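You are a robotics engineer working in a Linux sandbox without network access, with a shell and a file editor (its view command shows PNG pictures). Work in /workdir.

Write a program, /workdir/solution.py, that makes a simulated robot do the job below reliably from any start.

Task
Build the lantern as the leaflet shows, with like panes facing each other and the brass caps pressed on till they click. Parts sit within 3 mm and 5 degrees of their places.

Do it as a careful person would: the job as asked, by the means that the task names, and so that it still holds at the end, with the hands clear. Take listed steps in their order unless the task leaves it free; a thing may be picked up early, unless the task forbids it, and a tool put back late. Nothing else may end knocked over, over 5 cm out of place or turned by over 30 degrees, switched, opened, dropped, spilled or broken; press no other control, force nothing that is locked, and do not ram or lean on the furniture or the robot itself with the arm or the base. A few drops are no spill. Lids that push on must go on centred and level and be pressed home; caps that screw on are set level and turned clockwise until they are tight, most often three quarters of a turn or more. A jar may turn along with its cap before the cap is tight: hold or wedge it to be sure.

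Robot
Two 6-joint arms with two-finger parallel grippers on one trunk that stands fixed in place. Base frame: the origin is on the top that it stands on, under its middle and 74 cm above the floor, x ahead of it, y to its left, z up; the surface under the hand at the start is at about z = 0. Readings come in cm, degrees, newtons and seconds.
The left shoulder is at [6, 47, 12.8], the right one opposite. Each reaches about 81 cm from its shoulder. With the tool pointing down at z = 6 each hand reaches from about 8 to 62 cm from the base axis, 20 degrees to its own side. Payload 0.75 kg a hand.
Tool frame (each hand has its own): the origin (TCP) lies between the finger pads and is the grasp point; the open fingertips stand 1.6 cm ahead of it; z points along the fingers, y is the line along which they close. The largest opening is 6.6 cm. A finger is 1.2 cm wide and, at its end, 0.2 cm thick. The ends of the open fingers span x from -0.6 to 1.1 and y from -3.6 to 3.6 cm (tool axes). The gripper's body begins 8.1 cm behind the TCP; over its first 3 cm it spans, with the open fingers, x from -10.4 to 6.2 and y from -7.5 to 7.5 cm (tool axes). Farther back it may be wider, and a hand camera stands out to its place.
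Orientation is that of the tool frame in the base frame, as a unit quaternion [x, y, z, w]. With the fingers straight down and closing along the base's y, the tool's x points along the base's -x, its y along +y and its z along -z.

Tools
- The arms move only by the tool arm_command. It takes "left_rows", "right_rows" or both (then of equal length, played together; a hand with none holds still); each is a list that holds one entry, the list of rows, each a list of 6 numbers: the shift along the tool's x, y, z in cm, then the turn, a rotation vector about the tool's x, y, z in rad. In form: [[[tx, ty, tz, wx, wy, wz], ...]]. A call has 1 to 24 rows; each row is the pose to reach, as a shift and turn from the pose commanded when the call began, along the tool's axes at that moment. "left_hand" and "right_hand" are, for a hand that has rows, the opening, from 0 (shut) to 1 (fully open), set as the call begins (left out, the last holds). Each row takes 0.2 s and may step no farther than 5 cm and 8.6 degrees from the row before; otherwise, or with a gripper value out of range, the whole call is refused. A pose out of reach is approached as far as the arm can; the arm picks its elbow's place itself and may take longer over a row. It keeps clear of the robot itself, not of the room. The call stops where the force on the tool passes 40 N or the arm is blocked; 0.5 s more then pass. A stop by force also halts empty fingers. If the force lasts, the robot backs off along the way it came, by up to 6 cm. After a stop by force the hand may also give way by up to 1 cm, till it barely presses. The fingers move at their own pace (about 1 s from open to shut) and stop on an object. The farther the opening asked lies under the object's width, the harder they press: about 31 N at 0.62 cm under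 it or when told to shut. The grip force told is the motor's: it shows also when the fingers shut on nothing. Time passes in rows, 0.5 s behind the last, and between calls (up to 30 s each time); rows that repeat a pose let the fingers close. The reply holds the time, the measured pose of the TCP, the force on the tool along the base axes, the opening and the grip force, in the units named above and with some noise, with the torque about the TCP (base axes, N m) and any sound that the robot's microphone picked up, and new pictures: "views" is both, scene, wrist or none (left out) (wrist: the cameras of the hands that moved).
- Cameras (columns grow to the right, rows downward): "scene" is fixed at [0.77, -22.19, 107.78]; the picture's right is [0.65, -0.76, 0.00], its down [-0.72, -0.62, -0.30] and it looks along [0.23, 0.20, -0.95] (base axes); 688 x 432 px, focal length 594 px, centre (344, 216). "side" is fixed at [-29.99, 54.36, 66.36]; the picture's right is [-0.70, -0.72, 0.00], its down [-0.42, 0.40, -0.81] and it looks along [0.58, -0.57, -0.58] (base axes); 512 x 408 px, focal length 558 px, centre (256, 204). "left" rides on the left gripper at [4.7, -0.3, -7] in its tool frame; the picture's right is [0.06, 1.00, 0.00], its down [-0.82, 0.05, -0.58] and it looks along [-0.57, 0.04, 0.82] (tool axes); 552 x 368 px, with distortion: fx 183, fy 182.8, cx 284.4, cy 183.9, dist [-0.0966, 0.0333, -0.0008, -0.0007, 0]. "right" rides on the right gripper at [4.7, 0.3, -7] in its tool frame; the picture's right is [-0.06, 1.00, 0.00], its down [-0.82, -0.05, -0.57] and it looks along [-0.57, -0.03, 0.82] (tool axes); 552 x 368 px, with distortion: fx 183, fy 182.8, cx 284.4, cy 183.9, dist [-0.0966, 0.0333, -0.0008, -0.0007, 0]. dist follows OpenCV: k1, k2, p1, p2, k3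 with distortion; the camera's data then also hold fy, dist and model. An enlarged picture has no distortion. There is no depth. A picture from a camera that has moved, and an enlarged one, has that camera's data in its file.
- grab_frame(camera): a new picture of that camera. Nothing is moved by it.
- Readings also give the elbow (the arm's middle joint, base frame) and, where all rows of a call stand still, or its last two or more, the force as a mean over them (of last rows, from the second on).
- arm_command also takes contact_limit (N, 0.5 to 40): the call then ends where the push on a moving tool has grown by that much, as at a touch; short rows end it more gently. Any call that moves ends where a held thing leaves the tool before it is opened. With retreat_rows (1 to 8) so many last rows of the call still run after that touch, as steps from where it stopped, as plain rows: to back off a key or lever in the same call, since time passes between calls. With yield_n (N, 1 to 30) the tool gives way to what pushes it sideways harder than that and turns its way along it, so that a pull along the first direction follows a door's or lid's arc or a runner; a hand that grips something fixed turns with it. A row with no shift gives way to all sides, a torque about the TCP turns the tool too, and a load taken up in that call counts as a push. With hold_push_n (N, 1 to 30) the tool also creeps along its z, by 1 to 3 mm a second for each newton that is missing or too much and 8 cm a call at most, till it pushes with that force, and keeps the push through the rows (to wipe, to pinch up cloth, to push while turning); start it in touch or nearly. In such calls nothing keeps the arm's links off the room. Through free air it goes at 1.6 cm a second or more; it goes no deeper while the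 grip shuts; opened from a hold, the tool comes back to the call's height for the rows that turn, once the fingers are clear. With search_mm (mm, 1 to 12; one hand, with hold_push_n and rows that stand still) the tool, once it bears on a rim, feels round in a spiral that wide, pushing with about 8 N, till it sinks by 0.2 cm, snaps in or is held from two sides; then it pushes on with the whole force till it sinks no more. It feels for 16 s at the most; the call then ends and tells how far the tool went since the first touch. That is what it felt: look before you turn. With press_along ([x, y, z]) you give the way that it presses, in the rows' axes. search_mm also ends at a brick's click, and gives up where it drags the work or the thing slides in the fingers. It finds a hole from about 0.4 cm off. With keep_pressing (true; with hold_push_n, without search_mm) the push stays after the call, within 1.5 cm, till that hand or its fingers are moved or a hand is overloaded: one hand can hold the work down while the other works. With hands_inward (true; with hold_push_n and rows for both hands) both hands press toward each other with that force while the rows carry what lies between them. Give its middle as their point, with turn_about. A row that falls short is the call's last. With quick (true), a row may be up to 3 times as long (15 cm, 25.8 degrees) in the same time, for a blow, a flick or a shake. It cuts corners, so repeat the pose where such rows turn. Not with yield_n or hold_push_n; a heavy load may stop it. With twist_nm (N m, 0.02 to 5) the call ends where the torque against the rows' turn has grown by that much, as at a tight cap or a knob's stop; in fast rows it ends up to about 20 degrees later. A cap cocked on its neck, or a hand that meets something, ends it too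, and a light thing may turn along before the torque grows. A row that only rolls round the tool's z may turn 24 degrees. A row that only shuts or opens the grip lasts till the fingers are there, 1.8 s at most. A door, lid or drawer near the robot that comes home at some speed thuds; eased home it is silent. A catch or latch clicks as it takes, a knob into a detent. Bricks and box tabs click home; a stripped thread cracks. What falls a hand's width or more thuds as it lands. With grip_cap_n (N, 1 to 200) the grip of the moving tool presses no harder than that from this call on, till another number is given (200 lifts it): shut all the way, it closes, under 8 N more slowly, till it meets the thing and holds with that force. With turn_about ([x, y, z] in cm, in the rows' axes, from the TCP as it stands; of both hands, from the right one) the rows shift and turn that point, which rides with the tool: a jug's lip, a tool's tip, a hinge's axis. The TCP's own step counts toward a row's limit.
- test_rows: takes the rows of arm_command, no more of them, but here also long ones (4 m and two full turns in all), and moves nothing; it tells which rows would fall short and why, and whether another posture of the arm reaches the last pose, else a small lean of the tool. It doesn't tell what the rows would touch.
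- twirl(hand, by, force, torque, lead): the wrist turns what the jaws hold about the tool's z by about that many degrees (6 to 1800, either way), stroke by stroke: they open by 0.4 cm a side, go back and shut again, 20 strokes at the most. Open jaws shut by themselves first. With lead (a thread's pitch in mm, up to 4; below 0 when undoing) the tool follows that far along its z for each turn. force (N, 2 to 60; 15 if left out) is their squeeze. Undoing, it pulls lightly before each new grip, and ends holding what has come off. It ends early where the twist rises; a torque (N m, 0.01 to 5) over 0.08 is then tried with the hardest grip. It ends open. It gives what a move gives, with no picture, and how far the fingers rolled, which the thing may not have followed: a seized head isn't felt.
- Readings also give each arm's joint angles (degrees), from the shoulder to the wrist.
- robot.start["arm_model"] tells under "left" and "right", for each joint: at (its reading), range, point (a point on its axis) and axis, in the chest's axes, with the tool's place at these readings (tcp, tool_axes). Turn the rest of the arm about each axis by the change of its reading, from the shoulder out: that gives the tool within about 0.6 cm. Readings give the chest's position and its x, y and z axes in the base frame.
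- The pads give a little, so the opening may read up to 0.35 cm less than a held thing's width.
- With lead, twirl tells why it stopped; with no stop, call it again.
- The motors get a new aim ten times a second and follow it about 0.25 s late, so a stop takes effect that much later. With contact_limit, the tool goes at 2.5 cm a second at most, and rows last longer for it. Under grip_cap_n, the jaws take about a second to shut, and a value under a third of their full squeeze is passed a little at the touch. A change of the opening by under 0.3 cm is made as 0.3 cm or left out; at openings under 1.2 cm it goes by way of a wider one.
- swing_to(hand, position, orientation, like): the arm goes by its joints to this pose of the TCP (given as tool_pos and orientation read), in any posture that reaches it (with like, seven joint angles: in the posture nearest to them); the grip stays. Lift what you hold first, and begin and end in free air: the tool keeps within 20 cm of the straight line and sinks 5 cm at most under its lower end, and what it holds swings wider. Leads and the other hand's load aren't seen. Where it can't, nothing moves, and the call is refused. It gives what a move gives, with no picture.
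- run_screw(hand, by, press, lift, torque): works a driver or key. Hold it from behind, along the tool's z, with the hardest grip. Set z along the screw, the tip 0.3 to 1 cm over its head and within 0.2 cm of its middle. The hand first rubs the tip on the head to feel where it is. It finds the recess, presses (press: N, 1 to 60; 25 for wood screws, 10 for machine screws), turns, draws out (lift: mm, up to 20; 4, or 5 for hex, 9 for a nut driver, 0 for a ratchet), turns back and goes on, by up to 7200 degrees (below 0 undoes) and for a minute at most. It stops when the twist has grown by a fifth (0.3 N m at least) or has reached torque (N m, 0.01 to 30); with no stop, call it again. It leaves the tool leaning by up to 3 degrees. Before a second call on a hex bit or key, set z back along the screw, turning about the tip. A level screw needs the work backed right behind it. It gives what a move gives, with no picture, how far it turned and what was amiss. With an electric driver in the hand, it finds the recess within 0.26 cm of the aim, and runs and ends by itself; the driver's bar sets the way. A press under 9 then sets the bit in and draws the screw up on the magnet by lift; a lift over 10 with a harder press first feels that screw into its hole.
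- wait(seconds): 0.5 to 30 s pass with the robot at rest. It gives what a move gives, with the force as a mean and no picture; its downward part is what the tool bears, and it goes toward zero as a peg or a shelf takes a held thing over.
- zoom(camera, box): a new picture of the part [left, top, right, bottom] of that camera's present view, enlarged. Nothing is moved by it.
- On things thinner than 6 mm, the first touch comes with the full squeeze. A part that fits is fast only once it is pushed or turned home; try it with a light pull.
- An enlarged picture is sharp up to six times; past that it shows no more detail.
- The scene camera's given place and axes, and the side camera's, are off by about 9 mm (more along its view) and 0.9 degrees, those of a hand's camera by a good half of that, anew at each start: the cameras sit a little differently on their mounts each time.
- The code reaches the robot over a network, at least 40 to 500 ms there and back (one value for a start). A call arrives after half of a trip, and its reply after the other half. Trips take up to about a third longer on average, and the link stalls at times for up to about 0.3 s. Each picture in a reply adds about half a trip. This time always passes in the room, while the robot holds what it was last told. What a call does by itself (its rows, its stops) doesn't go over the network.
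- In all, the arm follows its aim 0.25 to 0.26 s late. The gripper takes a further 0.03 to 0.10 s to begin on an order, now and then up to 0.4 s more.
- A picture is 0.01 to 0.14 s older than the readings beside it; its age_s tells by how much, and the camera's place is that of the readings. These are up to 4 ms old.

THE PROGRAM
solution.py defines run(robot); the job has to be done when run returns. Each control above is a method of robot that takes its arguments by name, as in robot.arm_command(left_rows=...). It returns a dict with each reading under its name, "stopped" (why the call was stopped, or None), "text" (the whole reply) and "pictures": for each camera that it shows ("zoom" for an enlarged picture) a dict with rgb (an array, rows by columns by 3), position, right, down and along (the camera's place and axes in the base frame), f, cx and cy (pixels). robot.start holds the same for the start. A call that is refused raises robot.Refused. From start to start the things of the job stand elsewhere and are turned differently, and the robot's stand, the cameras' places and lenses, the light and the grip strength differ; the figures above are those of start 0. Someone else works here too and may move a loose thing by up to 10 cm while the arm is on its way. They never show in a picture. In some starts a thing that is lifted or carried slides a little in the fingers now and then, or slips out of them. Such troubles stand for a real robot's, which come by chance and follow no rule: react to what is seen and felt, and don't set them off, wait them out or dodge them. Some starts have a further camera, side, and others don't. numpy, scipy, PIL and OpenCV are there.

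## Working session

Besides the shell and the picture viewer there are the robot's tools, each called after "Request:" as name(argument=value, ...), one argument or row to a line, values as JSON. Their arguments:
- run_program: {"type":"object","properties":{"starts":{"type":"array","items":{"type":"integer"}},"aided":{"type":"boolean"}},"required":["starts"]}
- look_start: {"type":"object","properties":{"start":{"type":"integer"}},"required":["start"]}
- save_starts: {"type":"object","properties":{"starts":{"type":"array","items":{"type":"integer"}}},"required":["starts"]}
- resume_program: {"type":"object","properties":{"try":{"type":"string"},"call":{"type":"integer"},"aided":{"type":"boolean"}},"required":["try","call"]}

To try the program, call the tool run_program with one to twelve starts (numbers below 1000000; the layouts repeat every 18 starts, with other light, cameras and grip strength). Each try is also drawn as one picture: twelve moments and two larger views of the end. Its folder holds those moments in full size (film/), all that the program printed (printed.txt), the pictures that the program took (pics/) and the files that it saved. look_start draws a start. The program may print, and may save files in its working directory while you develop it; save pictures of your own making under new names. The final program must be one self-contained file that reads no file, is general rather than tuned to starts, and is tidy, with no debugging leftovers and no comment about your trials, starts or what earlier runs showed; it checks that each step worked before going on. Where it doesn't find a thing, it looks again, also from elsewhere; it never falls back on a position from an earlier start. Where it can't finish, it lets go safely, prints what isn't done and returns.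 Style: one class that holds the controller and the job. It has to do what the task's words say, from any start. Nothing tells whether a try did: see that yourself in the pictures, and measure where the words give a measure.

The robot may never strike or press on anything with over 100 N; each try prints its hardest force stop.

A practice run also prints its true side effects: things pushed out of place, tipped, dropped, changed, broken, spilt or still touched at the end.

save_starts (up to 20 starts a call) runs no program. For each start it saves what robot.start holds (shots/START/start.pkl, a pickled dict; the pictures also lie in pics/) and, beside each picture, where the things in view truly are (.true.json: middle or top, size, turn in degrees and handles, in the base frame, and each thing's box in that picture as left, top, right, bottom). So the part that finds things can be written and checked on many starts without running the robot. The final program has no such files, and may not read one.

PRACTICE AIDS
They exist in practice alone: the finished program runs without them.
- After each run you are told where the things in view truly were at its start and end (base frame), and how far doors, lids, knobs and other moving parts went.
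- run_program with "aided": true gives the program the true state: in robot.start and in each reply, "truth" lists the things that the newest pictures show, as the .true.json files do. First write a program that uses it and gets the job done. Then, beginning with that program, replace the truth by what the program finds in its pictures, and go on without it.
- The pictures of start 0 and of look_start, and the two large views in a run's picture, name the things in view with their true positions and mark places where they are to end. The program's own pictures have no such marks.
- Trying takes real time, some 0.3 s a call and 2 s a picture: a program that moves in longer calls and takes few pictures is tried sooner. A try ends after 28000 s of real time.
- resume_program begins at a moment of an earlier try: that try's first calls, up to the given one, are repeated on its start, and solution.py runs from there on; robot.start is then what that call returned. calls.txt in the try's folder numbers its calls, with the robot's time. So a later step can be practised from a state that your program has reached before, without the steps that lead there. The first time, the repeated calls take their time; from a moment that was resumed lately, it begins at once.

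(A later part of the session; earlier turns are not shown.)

```bash
cd /workdir && cat src/f_looking.py src/g_finding.py
```

```text
    # ------------------------------------------------------------ looking

    def add(self, kind, T):
        self.bodies.append(new_part(kind, T))
        return self.bodies[-1]

    def all_of(self, kind):
        return [b for b in self.bodies if b.kind == kind]

    def without(self, *parts):
        return [b for b in self.bodies if not any(b is part for part in parts)]

    def eye_jacobian(self, arm, q):
        """The camera's poses in these postures, and how they change with the calibration."""
        count = len(arm.calibration)
        T = self.eye(arm, q[:, None], arm.calibration + np.vstack([np.zeros(count), 1e-3 * np.eye(count)]))
        steps = offset(T[:, 1:].reshape(-1, 4, 4), np.repeat(T[:, 0], count, 0))
        return T[:, 0], steps.reshape(len(q), count, 6).transpose(0, 2, 1) * 1e3

    def camera(self, name, q=None):
        """The pose of a camera and its covariance."""
        if name not in HANDS:
            return self.cameras[name].T, self.cameras[name].covariance
        arm = self.arms[HANDS.index(name)]
        (T,), (J,) = self.eye_jacobian(arm, (arm.q if q is None else q)[None])
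        return T, J @ arm.doubt @ J.T + spread(0.08, 0.15)

    def look(self, name, points=None, most=6.0):
        """A picture, enlarged up to `most` times so that it just holds the points."""
        lens = self.lenses[name]
        size = np.array(lens["rgb"].shape[1::-1], float)
        middle, factor = size / 2, 1.0
        if points is not None:
            local = apply(inverse(self.camera(name)[0]), points)
            uv = np.clip(local[:, :2] / np.maximum(local[:, 2:], 0.1), -1.6, 1.6)
            k1, k2 = lens["dist"][:2] if "dist" in lens else (0, 0)
            r2 = (uv * uv).sum(1, keepdims=True)
            uv = np.clip(uv * (1 + k1 * r2 + k2 * r2 * r2) * lens["f"] + (lens["cx"], lens["cy"]), 0, size)
            middle = (uv.min(0) + uv.max(0)) / 2
            factor = np.clip((size / (np.ptp(uv, axis=0) + 8)).min(), 1, most)
        half = size / factor / 2
        middle = np.clip(middle, half, size - half)
        reply = self.robot.zoom(camera=name, box=np.r_[middle - half, middle + half].round().astype(int).tolist())
        return self.view_of(name, reply["pictures"]["zoom"])

    def view_of(self, name, picture):
        q = self.arms[HANDS.index(name)].q if name in HANDS else None
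        view = make_view(picture, *self.camera(name, q))
        view.name, view.q, view.prior = name, q, view.T
        for arm in self.arms:
            if arm.name == name:
                view.riders = [Record(shape=b.shape, T=inverse(view.T) @ b.T) for b in self.arm_bodies(arm)]
            else:
                view.blockers += self.arm_bodies(arm)
        return view

    def scenery(self):
        return [b for b in self.bodies if b.kind not in ("robot", "table")]

    def edge_groups(self, views, bodies, step):
        """The visible edges of the bodies, as `search_edges` takes them."""
        groups = []
        for view in views:
            found = [edge_geometry(view, b.T, *visible_edges(view, b, self.without(b) + [b], step, -20)) for b in bodies]
            groups.append((view, np.vstack([f[0] for f in found]), np.vstack([f[2] for f in found])))
        return groups

    def register(self, view):
        """Finds a camera that may be well off its expected pose. Tells whether the kit was found."""
        landmarks = [b for b in self.bodies if b.kind in ("board", "base", "frame", "post", "pane")]
        view.blockers += [b for b in self.bodies if not any(b is m for m in landmarks + view.blockers)]
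        points, shades = shade_chart()
        shown = in_picture(view, points, -50) & ~hidden(view.T[:3, 3], points, landmarks + view.blockers)
        best = Record(match=-1)
        for _ in range(3):
            view.T = view.prior
            covariance = view.covariance
            if np.trace(covariance[:3, :3]) > 0.6 ** 2 and shown.sum() > 40:
                step = search_shades(view, points[shown], shades[shown], view.T[:3, 3], covariance, self.rng)
                view.T, covariance = nudged_against(view.T, step), spread(0.5, 0.8)
            step = search_edges(self.edge_groups([view], landmarks, 14), view.T[:3, 3], covariance, self.rng)
            view.T = nudged_against(view.T, step)
            adjust([view], landmarks, [], (6, 4, 3, 2, 1.5, 1.2, 1.2))
            if view.match > best.match:
                best = Record(T=view.T, match=view.match, count=view.count, fitted=view.fitted)
            if view.match > 0.55:
                break
        vars(view).update(vars(best))
        bare = points[(shades == 1) & in_picture(view, points)]
        column, row = project(view, bare[~unseen(view, bare, self.bodies)]).astype(int).T
        if len(row) > 30:
            self.board_colours.setdefault(view.name, []).append(np.median(colour_terms(view.rgb[row, column]), 0))
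        return view.match > 0.5 and view.count > 200

    def learn(self, view):
        """Improves a camera's calibration from a picture in which the kit was found well."""
        if view.match < 0.35 or view.count < 100:
            return
        if view.name not in HANDS:
            self.cameras[view.name] = Record(T=view.T, covariance=view.fitted + spread(0.1, 0.06))
            return
        arm = self.arms[HANDS.index(view.name)]
        arm.sightings.append((view.q, view.T, np.linalg.inv(4 * view.fitted + spread(0.05, 0.1))))
        q, seen, weights = map(np.array, zip(*arm.sightings))
        for _ in range(3):
            T, J = self.eye_jacobian(arm, q)
            miss = offset(seen, T)
            surprise = np.einsum("ni,nij,nj->n", miss, weights, miss)
            W = weights / (1 + surprise / (20 + 2 * np.median(surprise)))[:, None, None]
            arm.doubt = np.linalg.inv(np.diag(CALIBRATION_PRIOR ** -2.0) + (J.transpose(0, 2, 1) @ W @ J).sum(0))
            arm.calibration = arm.calibration + arm.doubt @ (np.einsum("nia,nij,nj->a", J, W, miss)
                                                             - arm.calibration / CALIBRATION_PRIOR ** 2)

    def find_board(self):
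        """Finds the board in the first pictures and from then on keeps all places in its frame."""
        self.add("board", np.eye(4))
        self.base = self.add("base", at(0, 0, MAT_TOP))
        self.frame = self.add("frame", FRAME_REST)
        for kind, rack in (("post", POST_RACK), ("pane", PANE_RACK)):
            for T in rack:
                self.add(kind, T)
        pictures = {name: p for name, p in self.lenses.items() if name not in HANDS}
        best = None
        for x, y, yaw in itertools.product((28, 38), (-10, 0), (0,)):
            self.robot_pose = inverse(at(x, y, 0, yaw))
            self.cameras["scene"] = Record(T=self.robot_pose @ camera_pose(pictures["scene"]),
                                           covariance=spread(0.8, 0.7))
            view = self.view_of("scene", pictures["scene"])
            points, shades = shade_chart()
            shown = ~hidden(view.T[:3, 3], points, self.bodies + view.blockers)
            guess = inverse(nudged(np.eye(4), search_shades(view, points[shown], shades[shown], np.zeros(3),
                                                            spread((5, 5, 0), (0, 0, 8)), self.rng)))
            self.robot_pose = guess @ self.robot_pose
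            self.cameras["scene"].T = guess @ view.T
            view = self.view_of("scene", pictures["scene"])
            self.register(view)
            if best is None or view.match > best.view.match:
                best = Record(view=view, robot_pose=self.robot_pose)
            if view.match > 0.55:
                break
        self.robot_pose = best.robot_pose
        self.learn(best.view)
        views = [best.view]
        for name in pictures.keys() - {"scene"}:
            self.cameras[name] = Record(T=self.robot_pose @ camera_pose(pictures[name]), covariance=spread(1.2, 0.8))
            view = self.view_of(name, pictures[name])
            if self.register(view):
                self.learn(view)
                views.append(view)
            else:
                del self.cameras[name]
        self.bodies += [Record(kind="robot", shape=FIXED_ROBOT, T=self.robot_pose),
                        Record(kind="table", shape=TABLE, T=np.eye(4))]
        self.leaflet = self.add("leaflet", at(18.5, 0, 0))
        self.measure(views, [(self.leaflet, spread((2.5, 3.5, 0.05), (0.05, 0.5, 4)))])

    def measure(self, views, doubts):
        """Fits the cameras and some bodies, given with their covariances, to the pictures."""
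        for view in views:
            view.blockers += [b for b in self.bodies if b.kind in ("robot", "table")]
        for body, covariance in doubts:
            body.prior, body.covariance = body.T, covariance
        for body, covariance in doubts:
            if np.trace(covariance[:3, :3]) > 0.2 ** 2:
                groups = self.edge_groups(views, [body], 7)
                body.T = nudged(body.T, search_edges(groups, body.T[:3, 3], covariance, self.rng))
        adjust(views, self.scenery(), [body for body, _ in doubts])

    def viewpoints(self, arm, target, distances, slants):
        """Postures that show the target clear of the fingers, slanted by these angles from above."""
        mount = pose(spin(0, -20)) @ inverse(arm.mount @ small_poses(arm.calibration[14:]))
        T = np.array([pose(leaning(azimuth, slant, 90 + roll), target) @ at(0, 0, -distance) @ mount
                      for azimuth in range(0, 360, 20) for slant in slants for distance in distances
                      for roll in range(0, 360, 30)])
        q = self.solve(arm, T)
        return q[strain(q) < 1]

    def survey(self, arm, target):
        """Looks at a place from the posture that tells most about the arm's calibration."""
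        options = self.viewpoints(arm, np.r_[target, BOARD_TOP], (33, 38), (10, 25, 40))
        _, J = self.eye_jacobian(arm, options)
        gain = np.linalg.slogdet(J @ arm.doubt @ J.transpose(0, 2, 1) + spread(0.1, 0.2))[1]
        margin = 3.5 if len(arm.sightings) > 1 else 6.0
        things = self.bodies
        for q in options[np.argsort(3 * strain(options) + abs(options - arm.q).max(1) / 60 - gain)]:
            if self.clearance(arm, q, things, margin) >= margin and self.travel(arm, q, margin, FULL_OPENING):
                view = self.look(arm.name)
                if self.register(view):
                    self.learn(view)
                return [view]
        return []

    def calibrate(self, arm):
        """Lets a hand look over its side of the board till its pictures agree with its joints."""
        views = []
        places = [(x, -arm.side * y) for x, y in ((0, 3), (0, 12), (-12, 8), (2, 28), (8, 3), (-3, 0))]
        for turn, place in enumerate(places * 3):
            views += self.survey(arm, place)
            if turn >= len(places) - 1:
                priors = [self.camera(arm.name, view.q) for view in views]
                arm.sightings = []
                for view, (T, covariance) in zip(views, priors):
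                    view.prior, view.covariance = T, covariance + spread(0.15, 0.25)
                    if self.register(view) and np.linalg.norm(offset(view.T, T)[:3]) < 1:
                        self.learn(view)
                if len(arm.sightings) >= 5:
                    break
        self.travel(arm, self.home(arm))
        return views if len(arm.sightings) >= 5 else []


    # ------------------------------------------------------------ finding parts

    def tint_map(self, view, tint):
        return tinted(view, tint, np.median(self.board_colours.get(view.name) or self.board_colours["scene"], 0))

    def tint_share(self, part, views, tint=None):
        """The share of the part's telling points that show its tint."""
        points, found = apply(part.T, LOOKS[part.kind].points), [[]]
        for view in views if tint or part.tint else ():
            shown = in_picture(view, points) & ~unseen(view, points, self.without(part))
            column, row = project(view, points[shown]).astype(int).T
            found.append(self.tint_map(view, tint or part.tint)[row, column])
        found = np.concatenate(found)
        return found.sum() / (len(found) + 1)

    def overviews(self):
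        """Fresh pictures of the table: from the fixed cameras first, then from hands that go round it."""
        for arm in self.arms:
            self.travel(arm, self.home(arm), opening=FULL_OPENING)
        fields = [np.array(list(itertools.product((-30, 25), (y - 17, y + 17), (2,)))) for y in (-38, -8, 22)]
        views = [self.look(name, field) for name in self.cameras for field in fields]
        for view in views:
            self.measure([view], [])
        yield views
        for places in (((11, 0), (-14, 5), (15, 26), (-12, 30)), ((0, 0), (0, 14), (5, 42), (-22, 18), (-24, -6))):
            views = []
            for arm in self.arms:
                for x, y in places:
                    views += self.survey(arm, (x, -arm.side * y))
                self.travel(arm, self.home(arm))
            yield views

    def traces(self, part, views):
        """Places where the part's tint shows and nothing that is known explains it, the clearest first."""
        corner, cell, areas = np.array([-40.0, -70.0]), 0.5, np.zeros((150, 260), np.float32)
        height = 3.0 if part.kind in ("candle", "lid") else 1.0
        colourful = [b for b in self.bodies if b.kind not in FLOORS]
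        for view in views:
            uv = 2 * np.argwhere(self.tint_map(view, part.tint)[::2, ::2])[:, ::-1]
            stride = len(uv) // 4000 + 1
            rays = np.c_[(uv[::stride] - view.centre) / view.f, np.ones(len(uv[::stride]))] @ view.T[:3, :3].T
            rays = rays[unit(rays)[:, 2] < -0.45]
            rays = rays[~hidden(view.T[:3, 3], view.T[:3, 3] - rays * view.T[2, 3] / rays[:, 2:], colourful, 0.5)]
            seen = np.zeros_like(areas)
            for level in {BOARD_TOP / 2, 3.6, self.frame.T[2, 3] + FRAME_HEIGHT if self.frame.placed else 3.6}:
                depth = (level + height - view.T[2, 3]) / rays[:, 2]
                points = view.T[:3, 3] + depth[:, None] * rays
                index = np.floor((points[:, :2] - corner) / cell).astype(int)
                keep = np.flatnonzero((depth > 5) & ((index >= 0) & (index < areas.shape)).all(1))
                keep = keep[abs(floor_under(points[keep], self.bodies) - level) < 1]
                keep = keep[~unseen(view, points[keep], self.bodies)]
                np.add.at(seen, tuple(index[keep].T), stride * (2 * depth[keep] / view.f) ** 2)
            areas += cv2.GaussianBlur(np.minimum(seen, 0.5), (0, 0), 3 if part.kind in ("candle", "pane") else 1.5)
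        places = []
        while len(places) < 5 and areas.max() > 0.025:
            i, j = np.unravel_index(areas.argmax(), areas.shape)
            places.append(corner + (np.array([i, j]) + 0.5) * cell)
            cv2.circle(areas, (int(j), int(i)), 6, 0, -1)
        return places

    def outlines(self, part, views):
        """For a part without a tint of its own: the place near its last one where its edges fit best."""
        last = part.T
        guesses = [T for step in itertools.product((-8, -4, 0, 4, 8), repeat=2)
                   for T in self.resting(part, last[:2, 3] + step)[:1]]
        self.likeliest(part, views, guesses, spread((2, 2, 0.4), (2, 2, 25)))
        found, part.T = part.T, last
        return [found]

    def resting(self, part, place):
        """The poses in which a part may lie with its telling points at the place."""
        looks, poses = LOOKS[part.kind], []
        for tilt in looks.tilts:
            for heading in range(0, 360 if tilt or part.kind not in ROUND else 1, 30):
                R = spin(2, heading) @ spin(0, tilt)
                T = pose(R, np.r_[place, 40] - R @ looks.points.mean(0))
                points = apply(T, part.shape.points)
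                floor = floor_under(points, [b for b in self.bodies if b.kind in FLOORS])
                levels = np.percentile(floor, (15, 85), method="nearest")
                poses += [shifted(T, (level - points[:, 2].min()) * UP) for level in levels[int(np.ptp(levels) < 0.5):]]
        return poses

    def likeliest(self, part, views, guesses, doubt):
        """Gives the part the pose that fits best, starting from each guess. Tells how well it fits."""
        steady = [Record(**{**vars(view), "prior": view.T, "covariance": view.fitted,
                            "blockers": view.blockers + self.without(part)}) for view in views]
        results = []
        for T in guesses:
            part.T = part.prior = T
            part.covariance = about(doubt, -T[:3, :3] @ LOOKS[part.kind].points.mean(0))
            part.T = nudged(T, search_edges(self.edge_groups(views, [part], 7), T[:3, 3], part.covariance, self.rng))
            for view, original in zip(steady, views):
                view.T = original.T
            adjust(steady, [part], [part], (3, 2, 1.5, 1.2))
            afloat = max(abs(least_gap([part], self.without(part), 2.0)) - 0.3, 0)
            results.append((part.match * min(part.count / 30, 1) + 0.3 * (self.tint_share(part, views) - afloat), part.T))
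        score, part.T = max(results, key=lambda result: result[0])
        return score

    def examine(self, part, guesses, doubt):
        """Looks from two sides for the part in one of these poses. Tells whether it is there."""
        points = np.vstack([apply(T, part.shape.points[::len(part.shape.points) // 12]) for T in guesses])
        middle = points.mean(0)
        frame = np.array(list(itertools.product(*zip(points.min(0) - 1.5, points.max(0) + 1.5))))
        sights = (points + middle) / 2
        views = self.pictures_of(sights, frame, self.cameras)
        self.bodies.append(part)
        part.T = guesses[0]
        for arm in sorted(self.arms, key=lambda arm: arm.side * middle[1]) * 2:
            if sum(view.name in HANDS for view in views) == 0 or len(views) < 2:
                if self.post_hand(arm, sights, views[-1].T[:3, 3] if views else middle, (30, 42, 55), without=part):
                    views.append(self.look(arm.name, frame + 2 * np.sign(frame - middle)))
        self.bodies = self.without(part)
        if not views:
            return False
        self.measure(views, [])
        self.bodies.append(part)
        self.likeliest(part, views, guesses, doubt)
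        part.lost = self.likeliest(part, views, [part.T], spread(0.15, 4)) < (0.65 if part.tint else 0.45)
        if part.lost:
            self.bodies = self.without(part)
        return not part.lost

    def search(self, part, guesses=(), views=()):
        """Looks for a part where it is likely to be, then all over the table. Tells whether it was found."""
        self.bodies = self.without(part)
        if any(self.examine(part, [T], spread((0.3, 0.3, 0.2), 3)) for T in guesses):
            return True
        for pictures in itertools.chain([views], self.overviews()):
            if part.tint:
                trials = (self.resting(part, place) for place in self.traces(part, pictures))
            else:
                trials = [self.outlines(part, pictures)] if pictures else []
            if any(self.examine(part, poses, spread((0.6, 0.6, 0.3), (7, 7, 12))) for poses in trials):
                return True
        return False
```

```bash
cd /workdir && cat src/h_planning.py src/i_handling.py
```

```text
    # ------------------------------------------------------------ planning

    def grasps(self, part):
        """Tool poses in the part's frame, with how far each leans from the part's axis."""
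        handling = HANDLING[part.kind]
        up = part.T[2, :3]
        downhill = np.degrees(np.arctan2(-up[1], -up[0]))
        lying = up[2] < 0.7
        anyhow = downhill + (np.array([0, -10, 10]) if lying else np.arange(0, 360, 15))
        leans = (0, 15, 28, 38, 46, 53, 60) + ((68, 78, 90, 100, 112, 125) if lying else ())
        options = [(pose(leaning(azimuth, lean, roll), point) @ at(0, 0, -handling.ahead), lean)
                   for point, azimuths in handling.pads for azimuth in azimuths or anyhow
                   for lean in leans for roll in (0, 180) if lean or not roll]
        return np.array([G for G, _ in options]), np.array([lean for _, lean in options], float)

    def stations(self, part, T, rise):
        """Tool poses round a grasp at T: the grasp itself, drawn back, and lifted."""
        lifted = T.copy()
        lifted[..., 2, 3] += rise
        return T, T @ at(0, 0, -HANDLING[part.kind].back), lifted

    def room(self, arm, part, T, rise, opening, things):
        """The least room that the hand has at a grasp's stations; fingers may come closer."""
        gap = 2.0
        grasp, back, lifted = self.stations(part, T, rise)
        for station in (grasp, back, (grasp + back) / 2, lifted):
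            parts = self.arm_bodies(arm, self.solve(arm, station), opening)
            gap = least_gap(parts[4:], things, gap - 0.7) + 0.7
            gap = least_gap(parts[2:4], things, gap)
            gap = least_gap(parts[3:4], parts[:2], gap + 2) - 2
            gap = min(gap, max(self.room_at_foot(arm, parts[3:], 5.0) - 2.5, 0.8))
            if gap < 0.75:
                break
        return gap

    def plan(self, part, goals, rise, start=None):
        """The best arm and grasp to take the part to one of the goals, which it comes down on from `rise` above."""
        handling = HANDLING[part.kind]
        start = part.T if start is None else start
        grasps, leans = self.grasps(Record(kind=part.kind, T=start))
        goals = np.array(goals)
        lift = min(handling.sink, 2.0) + 1.5
        options = []
        for arm in self.arms:
            picks, puts = start @ grasps, goals[:, None] @ grasps
            costs = [np.max([strain(self.solve(arm, T)) for T in self.stations(part, poses, height)], 0)
                     for poses, height in ((picks, lift), (puts, rise))]
            off_middle = np.linalg.norm((grasps @ (0, 0, handling.ahead, 1))[:, :2], axis=1)
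            total = costs[0] + costs[1] + np.minimum(leans / 45, 1.4) ** 2 + 0.1 * off_middle
            for tried, grasp in part.misses:
                total += 0.8 * (tried is arm) * (np.linalg.norm(offset(grasps, grasp)[:, 3:], axis=1) < 0.5)
            options += [(total[k, g], arm, k, g) for k, g in np.argwhere(np.isfinite(total))]
        options.sort(key=lambda option: option[0])
        best, rooms = None, {}
        things = self.without(part)
        for cost, arm, k, g in options:
            if best and cost >= best.cost:
                break
            for T, height, opening in ((start @ grasps[g], lift, handling.wide), (goals[k] @ grasps[g], rise, handling.loose)):
                key = arm.name, opening, T.round(2).tobytes()
                if key not in rooms:
                    rooms[key] = self.room(arm, part, T, height, opening, things)
                cost += 0.6 * (2 - rooms[key]) ** 2 if rooms[key] >= 0.75 else np.inf
                if cost == np.inf:
                    break
            if cost < (best.cost if best else np.inf):
                best = Record(cost=cost, arm=arm, grasp=grasps[g], goal=goals[k], lift=lift)
        if best and np.linalg.norm((best.goal - start)[:2, 3]) < 2:
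            best.lift = max(lift, best.goal[2, 3] + rise - start[2, 3])
        return best

    def turns(self, part, T):
        """The poses in which the part would sit at T just as well."""
        step = 15 if part.kind in ROUND else {"post": 360, "pane": 180, "frame": 90}[part.kind]
        return [T @ at(0, 0, 0, yaw) for yaw in range(0, 360, step)]

    def post_hand(self, arm, points, other_eye, slants, coming=(), without=None):
        """Takes a free hand to where it sees the points from another side than the other eye does."""
        target = points.mean(0)
        options = np.vstack([arm.q, self.viewpoints(arm, target, (19, 25, 32), slants)])
        screens = self.without(without) + self.arm_bodies(self.other(arm))
        taken = unit(target - other_eye)
        scores, shares = [], {}
        for k, (q, T) in enumerate(zip(options, self.eye(arm, options, arm.calibration))):
            key = T[:3, 3].round(1).tobytes()
            if key not in shares:
                shares[key] = 1 - hidden(T[:3, 3], points, screens).mean()
            sight = target - T[:3, 3]
            useful = angle_between(sight, T[:3, :3] @ spin(0, 20)[:, 2]) < 22 and shares[key] > 0.1
            scores.append(useful * (20 + 6 * shares[key] - np.linalg.norm(sight) / 14 - strain(q)
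                                    - abs(angle_between(sight, -UP) - slants[1]) / 30 - 2 * (unit(sight) @ taken) ** 4
                                    - abs(q - arm.q).max() / 90 + 0.2 * (k == 0)))
        things = self.surroundings(arm) + list(coming)
        for k in np.argsort(np.nan_to_num(scores))[::-1][:150]:
            if scores[k] > 0 and self.clearance(arm, options[k], things, 3.0, FULL_OPENING) >= 3.0:
                if k == 0 or self.go_through(arm, self.route(arm, options[k], 2.5), FULL_OPENING):
                    return True
        return False

    def watch(self, arm, points, postures):
        """Posts the other hand where it sees the points, clear of the arm's coming postures."""
        other = self.other(arm)
        coming = [b for q in postures for b in self.arm_bodies(arm, q)]
        if not self.post_hand(other, points, self.camera(arm.name)[0][:3, 3], (45, 58, 70), coming, arm.held):
            if self.clearance(other, other.q, coming, 3.0) < 3.0:
                self.travel(other, self.home(other))

    def pictures_of(self, points, frame, names=None, without=None):
        """Pictures that hold the frame, from the cameras that see a good part of the points."""
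        views = []
        screens = self.without(without) + [b for arm in self.arms for b in self.arm_bodies(arm)]
        for name in (*HANDS, *self.cameras) if names is None else names:
            T, lens = self.camera(name)[0], self.lenses[name]
            probe = Record(T=T, f=lens["f"], centre=np.array([lens["cx"], lens["cy"]]),
                           size=np.array(lens["rgb"].shape[1::-1]))
            shown = in_picture(probe, points) & ~hidden(T[:3, 3], points, screens)
            if shown.mean() > (0.15 if name in HANDS else 0.5):
                views.append(self.look(name, frame))
        return views

    # ------------------------------------------------------------ taking and putting

    def around(self, T, kind, margin):
        """The corners of a box round a part at T."""
        points = apply(T, SHAPES[kind].points)
        return np.array(list(itertools.product(*zip(points.min(0) - margin, points.max(0) + margin))))

    def without_spin(self, part, before):
        """A round part's turn about its own axis can't be seen; it keeps the one that it had."""
        if part.kind in ROUND:
            turn = Rotation.align_vectors([part.T[:3, 2]], [before[:3, 2]])[0].as_matrix()
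            part.T = pose(turn @ before[:3, :3], part.T[:3, 3])

    def inspect(self, arm, part):
        """Measures a part that lies ahead of the hand. Tells whether it is there."""
        before = part.T
        views = [self.look(arm.name, self.around(part.T, part.kind, 3.0))]
        shift, turn = ((0.3, 0.3, 0.05), 2) if part.kind in ROUND else ((0.15, 0.15, 0.03), (0.5, 0.5, 2))
        self.measure(views, [(part, spread(shift, turn))])
        self.without_spin(part, before)
        print("   inspect %s %.2f %.2f" % (part.kind, part.match, self.tint_share(part, views)))  #D
        if part.match + 0.3 * self.tint_share(part, views) < 0.45:
            part.T, part.lost = before, True
        return not part.lost

    def take(self, part, plan):
        """Grasps the part and lifts it clear. Tells whether the hand has it."""
        arm, handling = plan.arm, HANDLING[part.kind]
        back = at(0, 0, -handling.back)
        if not self.travel(arm, self.solve(arm, part.T @ plan.grasp @ back), opening=handling.wide):
            return False
        if not self.inspect(arm, part):
            return False
        T = part.T @ plan.grasp
        self.settle(arm, T @ at(0, 0, 1.5 - handling.back), within=0.25, rounds=2)
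        if self.settle(arm, T, within=0.12, rounds=3) < 0.5:
            self.set_fingers(arm, 0)
            print("   shut", arm.width)  #D
            if abs(arm.width - handling.width + 0.1) < 0.4:
                arm.held, arm.grip = part, inverse(self.tool(arm)) @ part.T
                arm.grip[1, 3] -= apply(arm.grip, apply(plan.grasp, (0, 0, handling.ahead)))[1]
                self.glide(arm, shifted(self.tool(arm), plan.lift * UP), 0.5, touching=True)
                if arm.held is part:
                    return True
            self.set_fingers(arm, handling.wide)
        self.glide(arm, self.tool(arm) @ back)
        part.lost = True
        return False

    def target_of(self, part, site):
        """The pose at the site that is nearest to the way in which the part is turned now."""
        T = site.where()
        if part.kind in ROUND:
            return pose(Rotation.align_vectors([T[:3, 2]], [part.T[:3, 2]])[0].as_matrix() @ part.T[:3, :3], T[:3, 3])
        return max(self.turns(part, T), key=lambda option: np.trace(option[:3, :3].T @ part.T[:3, :3]))

    def contact_points(self, part, goal, sink):
        """The part's lowest points as it is now, and where they will first touch."""
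        points = part.shape.points
        points = points[points[:, 2] < points[:, 2].min() + 0.5]
        points = points[::max(1, len(points) // 24)]
        return np.vstack([apply(part.T, points), apply(goal, points) + (sink + 0.1) * UP])

    def sight(self, arm, site, slack):
        """Measures the held part, which may have slid, together with what it goes into."""
        part = arm.held
        points = self.contact_points(part, self.target_of(part, site), site.sink)
        frame = np.vstack([points + d for d in np.vstack([np.eye(3), -np.eye(3)]) * 2.5] + [self.tool(arm)[:3, 3]])
        views = self.pictures_of(np.vstack([points, apply(part.T, part.shape.points[::8])]), frame, without=part)
        tool = self.tool(arm)
        best = Record(match=0.25, T=tool @ arm.grip)
        for slack in (slack, 0.6, 1.5) if views else ():
            part.T = before = tool @ arm.grip
            doubt = about(spread((slack, 0.1, slack), (1.0, 10 * slack, 1.0), tool[:3, :3]), (before - tool)[:3, 3])
            self.measure(views, [(part, doubt)] + site.doubts)
            self.without_spin(part, before)
            if part.match > best.match + 0.05:
                best = Record(match=part.match, T=part.T)
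            if part.match > 0.5:
                break
        part.T, arm.grip = best.T, inverse(tool) @ best.T

    def height_over(self, part, site):
        return part.T[2, 3] - site.where()[2, 3]

    def put(self, arm, goal, site):
        """Brings the held part over its site, measures, and lowers it in. Tells whether it went in."""
        part, aside = arm.held, (0, 0)

        def tool_at(height):
            return shifted(self.target_of(part, site) @ inverse(arm.grip), (*aside, height))

        hover = self.solve(arm, shifted(goal @ inverse(arm.grip), site.rise * UP))
        if not any(arm.held is part and self.travel(arm, hover) for _ in range(2)) or arm.held is not part:
            return False
        self.watch(arm, self.contact_points(part, goal, site.sink),
                   [self.solve(arm, T) for T in self.stations(part, tool_at(0), site.rise)])
        if arm.held is part:
            self.sight(arm, site, 0.3)
        for attempt, aside in enumerate([(0, 0), (0, 0)] + corner_places(0.1)):
            tip = apply(arm.grip, (0, 0, part.shape.points[:, 2].min()))
            if arm.held is part and attempt == 0:
                self.settle(arm, tool_at(site.rise - 0.4), tip, 0.15, 2)
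            if arm.held is part:
                self.settle(arm, tool_at(site.sink + 0.7), tip, 0.12, 2)
            if arm.held is part:
                self.sight(arm, site, 0.1 if attempt == 0 else 0.2)
                self.settle(arm, tool_at(site.sink + 0.35), tip, 0.07, 4)
            if arm.held is part and self.lower(arm, site, tool_at):
                return True
            if arm.held is part:
                self.glide(arm, shifted(self.tool(arm), (site.sink + 0.9 - self.height_over(part, site)) * UP), touching=True)
        return False

    def lower(self, arm, site, tool_at):
        """Lowers the held part from just above its site, as long as it meets nothing. Tells whether it is down."""
        part, depth = arm.held, min(site.sink + 0.15, 1.0)
        self.glide(arm, tool_at(site.sink - depth), 0.25, touching=True)
        print("   entered", offset(part.T, self.target_of(part, site))[:3] - site.sink * UP, arm.force)  #D
        if self.height_over(part, site) > site.sink - 0.5 * depth:
            return False
        for height in np.arange(-0.2, site.sink - depth, 3.3)[::-1]:
            if arm.held is part and self.height_over(part, site) < height + 4.3:
                self.glide(arm, tool_at(height), 0.7, touching=True)
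        if arm.held is part:
            self.sight(arm, site, 0.2)
        print("   down", offset(part.T, self.target_of(part, site))[:3], arm.force)  #D
        return arm.held is part and self.height_over(part, site) < min(site.sink - 0.6 * depth, 1.0)

    def let_go(self, arm):
        """Opens the fingers and draws them back from the part."""
        handling, arm.held = HANDLING[arm.held.kind], None
        self.follow(arm, [arm.q], touching=True)
        self.set_fingers(arm, handling.loose)
        self.glide(arm, self.tool(arm) @ at(0, 0, -handling.back), 0.8)

    def put_back(self, arm):
        """Puts the held part down where it was taken from."""
        origin = arm.held.haunts[0]
        self.put(arm, origin, self.site(arm.held, origin.copy, sink=RACK_DEPTH))
        if arm.held:
            self.let_go(arm)

    def sits(self, part, site):
        """Looks at a part that has been let go. Tells whether it sits where it belongs."""
        goal = part.T = self.target_of(part, site)
        points = apply(goal, part.shape.points[::4])
        points = points[~hidden(goal[:3, 3] + 99 * UP, points, [self.base])]
        views = self.pictures_of(points, self.around(goal, part.kind, 2.5), without=part)
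        self.measure(views, [(part, spread((0.1, 0.1, 0.3), (0.7, 0.7, 2)))] + site.doubts)
        self.without_spin(part, goal)
        print("   sits", part.kind, "%.2f" % part.match, deg6(offset(part.T, self.target_of(part, site))))  #D
        part.lost = part.match < 0.4
        return not part.lost and self.is_at(part, site)

    def is_at(self, part, site):
        miss = offset(part.T, self.target_of(part, site))
        return np.linalg.norm(miss[:3]) < 0.28 and np.degrees(np.linalg.norm(miss[3:])) < 5

    def carry(self, part, plan, site):
        """One try at taking a part to a site. If it won't go in, it is put back."""
        arm = plan.arm
        part.misses.append((arm, plan.grasp))
        part.haunts, self.heard = [part.T], ""
        if not self.take(part, plan):
            return False
        seated = self.put(arm, plan.goal, site)
        if arm.held is part and not seated:
            self.put_back(arm)
        elif np.linalg.norm((part.T - plan.goal)[:2, 3]) < 2:
            part.haunts.insert(0, self.target_of(part, site))
        if seated and site.snaps:
            self.press(arm)
        if arm.held is part:
            self.let_go(arm)
        if site.snaps and self.snapped():
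            part.T, part.lost = self.target_of(part, site), False
            return True
        part.lost = not (seated and self.sits(part, site))
        return not part.lost and not site.snaps

    def press(self, arm):
        """Pushes the held part straight down, ever harder, till it is heard to snap."""
        levers = lever_arms(arm.side, arm.q, apply(arm.grip, (0, 0, 0))) / 100
        rest = self.aims_for(arm, arm.q, np.sign(levers))
        for forces in ((3, 6, 9), (10, 11, 12), (14, 15, 16), (18, 19, 20), (22, 23, 24)):
            print("   press", forces[-1], self.tool(arm)[:3, 3], arm.force)  #D
            if self.snapped() or not arm.held or np.linalg.norm(arm.force) > 32:
                break
            if not self.send(arm, rest + np.outer(forces, levers / STIFFNESS)):
                break

    def snapped(self):
        return "snap" in self.heard or "click" in self.heard
```

```bash
cd /workdir && cat src/j_job.py src/y_run.py src/z_debug.py x5.py x9.py ev.sh lg.sh
```

```text
    # ------------------------------------------------------------ getting a part to its site

    def site(self, part, where, doubts=(), sink=None, over=0.0, snaps=False):
        """A place for a part: its pose, what that depends on, and how high the part comes in."""
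        sink = HANDLING[part.kind].sink if sink is None else sink
        return Record(where=where, doubts=list(doubts), sink=sink, rise=sink + over + 1.2, snaps=snaps)

    def plan_to(self, part, site, start=None):
        return self.plan(part, self.turns(part, site.where()), site.rise, start)

    def stopovers(self, part):
        """Free places where the part can be put down to be taken afresh, the handiest first."""
        if part.kind == "post":
            poses = [T @ at(0, 0, 0, yaw) for T in POST_RACK for yaw in SQUARE]
        elif part.kind in ROUND:
            places = sorted(itertools.product(range(-22, 6, 2), range(-36, 37, 2)),
                            key=lambda p: np.hypot(p[0] + 6, abs(p[1]) - 20) + 0.1 * abs(p[1] - part.T[1, 3]))
            poses = [at(x, y, floor_under(np.array([[x, y, 2.0]]), self.bodies)[0]) for x, y in places]
        else:
            poses = PANE_RACK if part.kind == "pane" else [FRAME_REST]
        others, found = [b for b in self.without(part) if b.kind not in ("table", "board")], []
        for T in poses:
            body = Record(shape=part.shape, T=T)
            if part.kind in ROUND:
                floor = floor_under(apply(T, ring(part.shape.radius + 1.5, 3, sides=12)), self.bodies)
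                if np.ptp(floor) > 0.05 or any(np.linalg.norm((T - F)[:3, 3]) < 7 for F in found + [part.T]):
                    continue
            if least_gap([body], others, 3.0) >= 3.0:
                found.append(T)
            if len(found) == (6 if part.kind in ROUND else 16):
                break
        return found

    def rearrange(self, part, site, limit=np.inf):
        """Puts a part down from where it is easier to take to its site. Tells whether it tried."""
        stops = [self.site(part, T.copy, sink=RACK_DEPTH) for T in self.stopovers(part)]
        options = []
        for stop in stops:
            second = self.plan_to(part, site, stop.where())
            first = second and second.cost < limit and self.plan_to(part, stop)
            if first:
                options.append((first.cost + second.cost, first, stop))
        if not options and part.kind in ("cap", "candle") and part.T[2, 2] < 0.7:
            for stop, heading in itertools.product(stops[:3], (0, 45, -45)):
                lying = stop.where() @ at(0, 0, HANDLING[part.kind].width / 2, heading) @ pose(spin(1, -90))
                stop = self.site(part, lying.copy, sink=RACK_DEPTH)
                first = self.plan_to(part, stop)
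                if first:
                    options.append((first.cost + abs(heading) / 90, first, stop))
        if options:
            _, plan, stop = min(options, key=lambda option: option[0])
            print("REARRANGE", part.kind, part.T[:3, 3], stop.where()[:3, 3], stop.where()[:3, 2], plan.arm.name, round(plan.cost, 2), plan.grasp[:3, 2].round(2))  #D
            if self.carry(part, plan, stop):
                part.misses = []
        return bool(options)

    def fit(self, part, site):
        """Takes a part to its site, by way of another place if no single grasp will do."""
        for _ in range(8):
            if part.lost and not self.search(part, part.haunts):
                return False
            if self.is_at(part, site) and not site.snaps:
                break
            plan = self.plan_to(part, site)
            print("FIT", part.kind, part.T[:3, 3], plan and (plan.arm.name, round(plan.cost, 2), plan.grasp[:3, 2].round(2), plan.grasp[:3, 0].round(2)))  #D
            if (plan is None or plan.cost > 4) and self.rearrange(part, site, plan.cost - 1.5 if plan else np.inf):
                continue
            if plan is None:
                part.lost, part.haunts = True, [part.T]
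            elif self.carry(part, plan, site):
                break
        else:
            return False
        part.placed, part.lost = True, False
        return True

    # ------------------------------------------------------------ the sites in the lantern

    def base_doubt(self):
        return [(self.base, spread((0.08, 0.08, 0.01), (0.03, 0.03, 0.5)))]

    def post_doubts(self, corners):
        return [(self.posts[corner], spread((0.04, 0.04, 0.02), (0.3, 0.3, 1.5))) for corner in corners]

    def frame_doubt(self):
        return [(self.frame, spread((0.06, 0.06, 0.03), (0.2, 0.2, 0.5)))]

    def socket_site(self, post, corner):
        """A post's place, with its grooves facing its neighbours."""
        T = at(*POST_PITCH * np.array(corner), BASE_HEIGHT, 90 + 90 * CORNERS.index(corner))
        return self.site(post, lambda: self.base.T @ T, self.base_doubt())

    def groove_site(self, pane, corners):
        posts = [self.posts[corner] for corner in corners]

        def where():
            ends = [apply(a.T, (0, 0, POST_HEIGHT)) + 0.8 * max(a.T[:3, 0], -a.T[:3, 1], key=(b.T - a.T)[:3, 3].dot)
                    for a, b in (posts, posts[::-1])]
            x, y, _ = ends[1] - ends[0]
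            return at(*np.mean(ends, 0)[:2], self.base.T[2, 3] + BASE_HEIGHT, np.degrees(np.arctan2(y, x)))

        return self.site(pane, where, self.base_doubt() + self.post_doubts(corners), over=PIN_HEIGHT - 0.5)

    def pin_site(self, cap, corner):
        return self.site(cap, lambda: at(*apply(self.posts[corner].T, (0, 0, POST_HEIGHT + FRAME_HEIGHT))),
                         self.base_doubt() + self.frame_doubt() + self.post_doubts([corner]), snaps=True)

    # ------------------------------------------------------------ the leaflet's steps

    def get_ready(self):
        """Finds the kit, calibrates both arms on it and finds the loose parts."""
        self.find_board()
        for arm in self.arms:
            self.take_aim(arm, arm.q + (0, -4, 0, 0, 0, 0))
        for arm in self.arms:
            self.travel(arm, self.home(arm), 5.0, FULL_OPENING)
        views = []
        for arm in self.arms:
            views += self.calibrate(arm)
            if len(arm.sightings) < 5:
                return False
            if arm is self.arms[0]:
                self.robot_pose[:] = self.robot_pose @ at(*arm.calibration[8:10], 0)
                arm.calibration[8:10] = 0
        views = [view for view in views if view.match > 0.5] + next(self.overviews())
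        panes = sorted(self.all_of("pane"), key=lambda pane: self.tint_share(pane, views, "teal")
                       - self.tint_share(pane, views, "orange"))
        for pane, tint in zip(panes, ("orange", "orange", "teal", "teal")):
            pane.tint = tint
        for part in (self.lid, self.candle, *self.caps):
            self.search(part, views=views)
        return True

    def make_room(self):
        """Moves caps and lid away that could hardly be taken once the lantern stands."""
        for part in (self.lid, *self.caps):
            if part.lost or np.linalg.norm((part.T - self.base.T)[:2, 3]) > 19:
                continue
            top = self.base.T @ at(0, 0, BASE_HEIGHT + POST_HEIGHT + FRAME_HEIGHT)
            site, now = self.site(part, top.copy), self.bodies
            self.bodies = [b for b in now if b.kind not in ("post", "pane", "frame")] + [Record(shape=LANTERN, T=self.base.T)]
            plan = self.plan_to(part, site)
            self.bodies = now
            print("ROOM", part.kind, part.T[:3, 3], plan and round(plan.cost, 2))  #D
            if plan is None or plan.cost > 2.5:
                self.rearrange(part, site)

    def put_candle(self):
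        recess = at(0, 0, BASE_HEIGHT - RECESS_DEPTH)
        return self.fit(self.candle, self.site(self.candle, lambda: self.base.T @ recess, self.base_doubt()))

    def stand_posts(self):
        for corner in ((1, -1), (-1, -1), (1, 1), (-1, 1)):
            self.make_room()
            posts = [post for post in self.all_of("post") if not post.placed]
            plans = [self.plan_to(post, self.socket_site(post, corner)) for post in posts]
            post = self.posts[corner] = posts[np.argmin([plan.cost if plan else 99 - p.T[1, 3] for p, plan in zip(posts, plans)])]
            if not self.fit(post, self.socket_site(post, corner)):
                return False
        return True

    def slide_in_panes(self):
        """Goes round the lantern, taking the two colours in turn."""
        last = None
        for corners in (((-1, 1), (1, 1)), ((1, -1), (1, 1)), ((-1, -1), (1, -1)), ((-1, -1), (-1, 1))):
            pane = max((p for p in self.all_of("pane") if not p.placed and p.tint != last), key=lambda p: p.T[1, 3])
            if not self.fit(pane, self.groove_site(pane, corners)):
                return False
            last = pane.tint
        return True

    def lay_frame(self):
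        def where():
            middle = np.mean([apply(post.T, (0, 0, POST_HEIGHT + 1.5)) for post in self.posts.values()], 0)
            return pose(self.base.T[:3, :3], (*middle[:2], self.base.T[2, 3] + BASE_HEIGHT + POST_HEIGHT))

        return self.fit(self.frame, self.site(self.frame, where, self.base_doubt() + self.post_doubts(CORNERS)))

    def press_on_caps(self):
        costs = {}
        for (k, cap), corner in itertools.product(enumerate(self.caps), CORNERS):
            plan = not cap.lost and self.plan_to(cap, self.pin_site(cap, corner))
            costs[k, corner] = min(plan.cost, 6) if plan else 6
        corners = min(itertools.permutations(CORNERS), key=lambda order: sum(costs[pair] for pair in enumerate(order)))
        return all([self.fit(self.caps[k], self.pin_site(self.caps[k], corner))
                    for k, corner in sorted(enumerate(corners), key=costs.get)])

    def put_lid(self):
        hole = at(0, 0, FRAME_HEIGHT - PLUG_HEIGHT)
        return self.fit(self.lid, self.site(self.lid, lambda: self.frame.T @ hole,
                                            self.base_doubt() + self.frame_doubt(), over=1.5))

    def build(self):
        steps = [("find the kit", self.get_ready), ("set the candle in the base", self.put_candle),
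                 ("stand the posts", self.stand_posts), ("slide in the panes", self.slide_in_panes),
                 ("lay the top frame on", self.lay_frame), ("press the caps on", self.press_on_caps),
                 ("put the lid on", self.put_lid)]
        try:
            while steps and steps[0][1]():
                steps.pop(0)
        except self.robot.Refused as refusal:
            print("The robot refused a call:", refusal)
        for arm in self.arms:
            if arm.held:
                self.put_back(arm)
            self.travel(arm, self.home(arm))
        print("Not done: " + ", ".join(name for name, _ in steps) + "." if steps else "The lantern is built.")


def run(robot):
    LanternBuilder(robot).build()

# ======== development hooks
import pickle, time, os, traceback, copy
np.set_printoptions(precision=2, suppress=True, linewidth=200)
DBG = Record(n=0, clock=0, me=None, save=True)
def overlay(view, bodies, sc=1, step=4, col=(0, 255, 0), im=None):
    if im is None: im = cv2.resize(view.rgb[:, :, ::-1], None, fx=sc, fy=sc, interpolation=cv2.INTER_CUBIC)
    for b in bodies:
        p, d = visible_edges(view, b, bodies, step)
        for u in project(view, apply(b.T, p)) * sc: im[int(u[1]), int(u[0])] = col
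    return im
def deg6(o): return np.r_[o[:3], np.degrees(o[3:])]
def slim(v):
    return Record(**{k: x for k, x in vars(v).items() if k not in ('maps', 'image')})
_adjust = adjust
def adjust(views, bodies, free, *a, **k):
    _adjust(views, bodies, free, *a, **k)
    if not DBG.save: return
    DBG.n += 1
    os.makedirs('ov', exist_ok=True)
    print('  [%d] t=%.0f' % (DBG.n, DBG.clock), ' '.join('%s %.2f/%d d%.2f' % (v.name, v.match, v.count, np.linalg.norm(offset(v.T, v.prior)[:3])) for v in views),
          '|', ' '.join('%s %.2f/%d %s' % (b.kind, b.match, b.count, deg6(offset(b.T, b.prior))) for b in free))
    cv2.imwrite('ov/%03d.jpg' % DBG.n, np.hstack([cv2.copyMakeBorder(overlay(v, bodies), 0, max(w.size[1] for w in views) - v.size[1], 0, 0, 0) for v in views]), [cv2.IMWRITE_JPEG_QUALITY, 92, cv2.IMWRITE_JPEG_SAMPLING_FACTOR, cv2.IMWRITE_JPEG_SAMPLING_FACTOR_444])
_read = LanternBuilder.read
def read(self, reply):
    DBG.clock = reply['clock']; DBG.last = reply
    extra = [l for l in reply['text'].split('\n') if l.strip() and not (l.startswith(('left_', 'right_', 'chest', 'clock')) or 'joints allow' in l or 'stops so far' in l)]
    if reply['stopped'] or extra: print('  !! t=%.0f' % DBG.clock, reply['stopped'], extra)
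    _read(self, reply)
LanternBuilder.read = read
def quiet(name):
    f = getattr(LanternBuilder, name)
    def g(self, *a, **k):
        old, DBG.save = DBG.save, False
        try: return f(self, *a, **k)
        finally: DBG.save = old
    setattr(LanternBuilder, name, g)
quiet('find_board')
import sys
_log = open('log.txt', 'w', buffering=1)
_print = print
def print(*a, **k): _print(*a, file=_log, **k)
def add_truth(me):
    th = me.robot.start['truth']; b = np.array([t for t in th if t['name'] == 'lantern base'][0]['centre']) * [1, 1, 0]
    for t in th:
        k = t['name'].split()[-1]
        if k in ROUND and t['tilt'] < 45: me.add(k, at(*(np.array(t['centre']) - b - UP * t['size'][2] / 2)))
def dump(me, name='state.pkl', **more):
    more.update(board_colours=me.board_colours)
    pickle.dump(dict(bodies=me.bodies, arms=me.arms, robot_pose=me.robot_pose, cameras=me.cameras, **more), open(name, 'wb'))

def tell_truth(me, body):
    th = DBG.truth
    if not th: return
    o = DBG.origin
    near = [t for t in th if t['name'].split()[-1] == body.kind]
    if not near: return
    c = apply(body.T, body.shape.centre)
    t = min(near, key=lambda t: np.linalg.norm(np.array(t['centre']) - o - c))
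    print('      truth', body.kind, np.array(t['centre']) - o, 'yaw', t['yaw'], 'tilt', t['tilt'], '| est', c, 'yaw %.1f tilt %.1f' % (np.degrees(np.arctan2(body.T[1, 0], body.T[0, 0])), angle_between(body.T[:3, 2], UP)))
DBG.truth = None
_look = LanternBuilder.look
def look(self, *a, **k):
    zoom = self.robot.zoom
    def z(**kw):
        r = zoom(**kw); DBG.truth = r.get('truth'); DBG.clock = r.get('clock', DBG.clock); return r
    self.robot = Record(start=self.robot.start, zoom=z, real=self.robot)
    try: return _look(self, *a, **k)
    finally: self.robot = self.robot.real
LanternBuilder.look = look
_measure = LanternBuilder.measure
def measure(self, views, doubts):
    _measure(self, views, doubts)
    if DBG.save and doubts: tell_truth(self, doubts[0][0])
LanternBuilder.measure = measure
def traced(name):
    f = getattr(LanternBuilder, name)
    def g(self, *a, **k):
        t0, c0 = DBG.clock, time.process_time()
        r = f(self, *a, **k)
        print('  <%s> t=%.0f..%.0f cpu %.1f -> %s' % (name, t0, DBG.clock, time.process_time() - c0, r if isinstance(r, (bool, float, np.bool_, type(None))) else '.'))
        return r
    setattr(LanternBuilder, name, g)
for _n in ('take', 'put', 'sits', 'settle', 'travel', 'post_hand', 'examine'): traced(_n)

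_likeliest = LanternBuilder.likeliest
def likeliest(self, part, views, guesses, doubt):
    old, DBG.save = DBG.save, False
    try: s = _likeliest(self, part, views, guesses, doubt)
    finally: DBG.save = old
    if DBG.save:
        print('   likeliest', part.kind, len(guesses), 'score %.2f tint %.2f' % (s, self.tint_share(part, views)), apply(part.T, part.shape.centre), part.T[:3, 2], [v.name for v in views])
        DBG.n += 1
        if len(guesses) > 1: pickle.dump(dict(views=[slim(v) for v in views], guesses=guesses, doubt=doubt, part=part, bodies=self.bodies, colours=self.board_colours), open('ov/like%03d.pkl' % DBG.n, 'wb'))
        else: cv2.imwrite('ov/%03d_%s.jpg' % (DBG.n, part.kind), np.hstack([cv2.copyMakeBorder(overlay(v, [part]), 0, max(w.size[1] for w in views) - v.size[1], 0, 0, 0) for v in views]), [cv2.IMWRITE_JPEG_QUALITY, 92, cv2.IMWRITE_JPEG_SAMPLING_FACTOR, cv2.IMWRITE_JPEG_SAMPLING_FACTOR_444])
    return s
LanternBuilder.likeliest = likeliest

class Counting:
    def __init__(self, robot, n=0): self.real, self.start, self.Refused = robot, robot.start, robot.Refused; DBG.calls = n
    def __getattr__(self, name):
        f = getattr(self.real, name)
        def g(**k):
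            DBG.calls += 1; return f(**k)
        return g
def snapshot(me):
    os.makedirs('st', exist_ok=True)
    pickle.dump({k: v for k, v in vars(me).items() if k != 'robot' and not callable(v)}, open('st/%04d.pkl' % DBG.calls, 'wb')); print('STATE', DBG.calls, 't=%.0f' % DBG.clock)
def restore(robot, run, n):
    me = LanternBuilder.__new__(LanternBuilder); vars(me).update(pickle.load(open('/workdir/runs/%s/st/%04d.pkl' % (run, n), 'rb')))
    me.robot = Counting(robot, n); return me
_fit = LanternBuilder.fit
def fit(self, part, site):
    if DBG.save: snapshot(self)
    return _fit(self, part, site)
LanternBuilder.fit = fit
for _n in ('press', 'search', 'fit'): traced(_n)
def guarded(robot, job, me=None):
    me = me or LanternBuilder(Counting(robot)); t0 = time.process_time()
    th = robot.start.get('truth')
    if th:
        b = [t for t in th if t['name'] == 'lantern base']
        DBG.origin = np.array(b[0]['centre'] if b else inverse(me.robot_pose)[:3, 3].round(1)) * [1, 1, 0]
    try: job(me)
    except Exception: traceback.print_exc(file=_log); _print('EXC')
    finally:
        snapshot(me); L = open('log.txt').read()
        _print([l for l in L.split('\n') if l.startswith(('Not done', 'The lantern'))], 'snaps', L.count('heard: snap'), 'cpu %.0f' % (time.process_time() - t0))
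def resumed(robot):
    import glob
    for f in sorted(glob.glob('/workdir/runs/*/st/*.pkl'), reverse=True):
        run, n = f.split('/')[3], int(f[-8:-4])
        try: C = [l.split() for l in open('/workdir/runs/%s/calls.txt' % run) if l[0].isdigit()]
        except OSError: continue
        c = [c for c in C if int(c[0]) == n]
        if c and abs(float(c[0][1]) - robot.start.get('clock', -1)) < 0.06:
            me = restore(robot, run, n)
            if abs(me.arms[0].q - np.delete(robot.start['left_joint angles'], 2)).max() < 0.5: print('RESUMED', run, n); return me
def resumed_named(robot):
    return restore(robot, *[f(x) for f, x in zip((str, int), open('/workdir/v/n').read().split())])
def run(robot): guarded(robot, lambda me: me.build())
def job(me):
    me.press_on_caps()
    for a in me.arms: me.travel(a, me.home(a))
    me.look('scene'); _print([(t['centre'][2], t['tilt']) for t in DBG.truth or [] if 'cap' in t['name']])
    _print(' '.join(' '.join(l.split()[:2]) if 'snap' not in l else 'SNAP' for l in open('log.txt') if l.strip().startswith(('press', 'FIT', '!!', 'RESET'))))
def run(robot): guarded(robot, job, resumed(robot) or resumed_named(robot))
#!/bin/bash
# unusual events of runs
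for d in "$@"; do echo "== $d"; grep -E '^(FIT|REARR|Not|Trace)|!!|<(take|put|sits|search|fit)>.*False|Error' $d/log.txt | grep -v -E "None \['heard: snap'\]" | sed -E 's/np.float64//; s/array//g; s/ +/ /g; s/cpu [0-9.]+ //' | awk '/^FIT/{last=$2; next} /!!/{print "  ["last"]" substr($0,1,95); next} {print "  ["last"]" substr($0,1,60)}'; done
#!/bin/bash
# brief log
grep -E '^(FIT|REARR|Not|The l|Trace)|!!|<(take|put|sits|search|fit)>.*False|<search>|press [0-9]|Error' $1/log.txt | sed -E 's/np.float64//; s/array//g; s/ +/ /g' | awk '/^FIT/{print substr($0,1,58); next} /!!/{print substr($0,1,110); next} {print substr($0,1,110)}'
```

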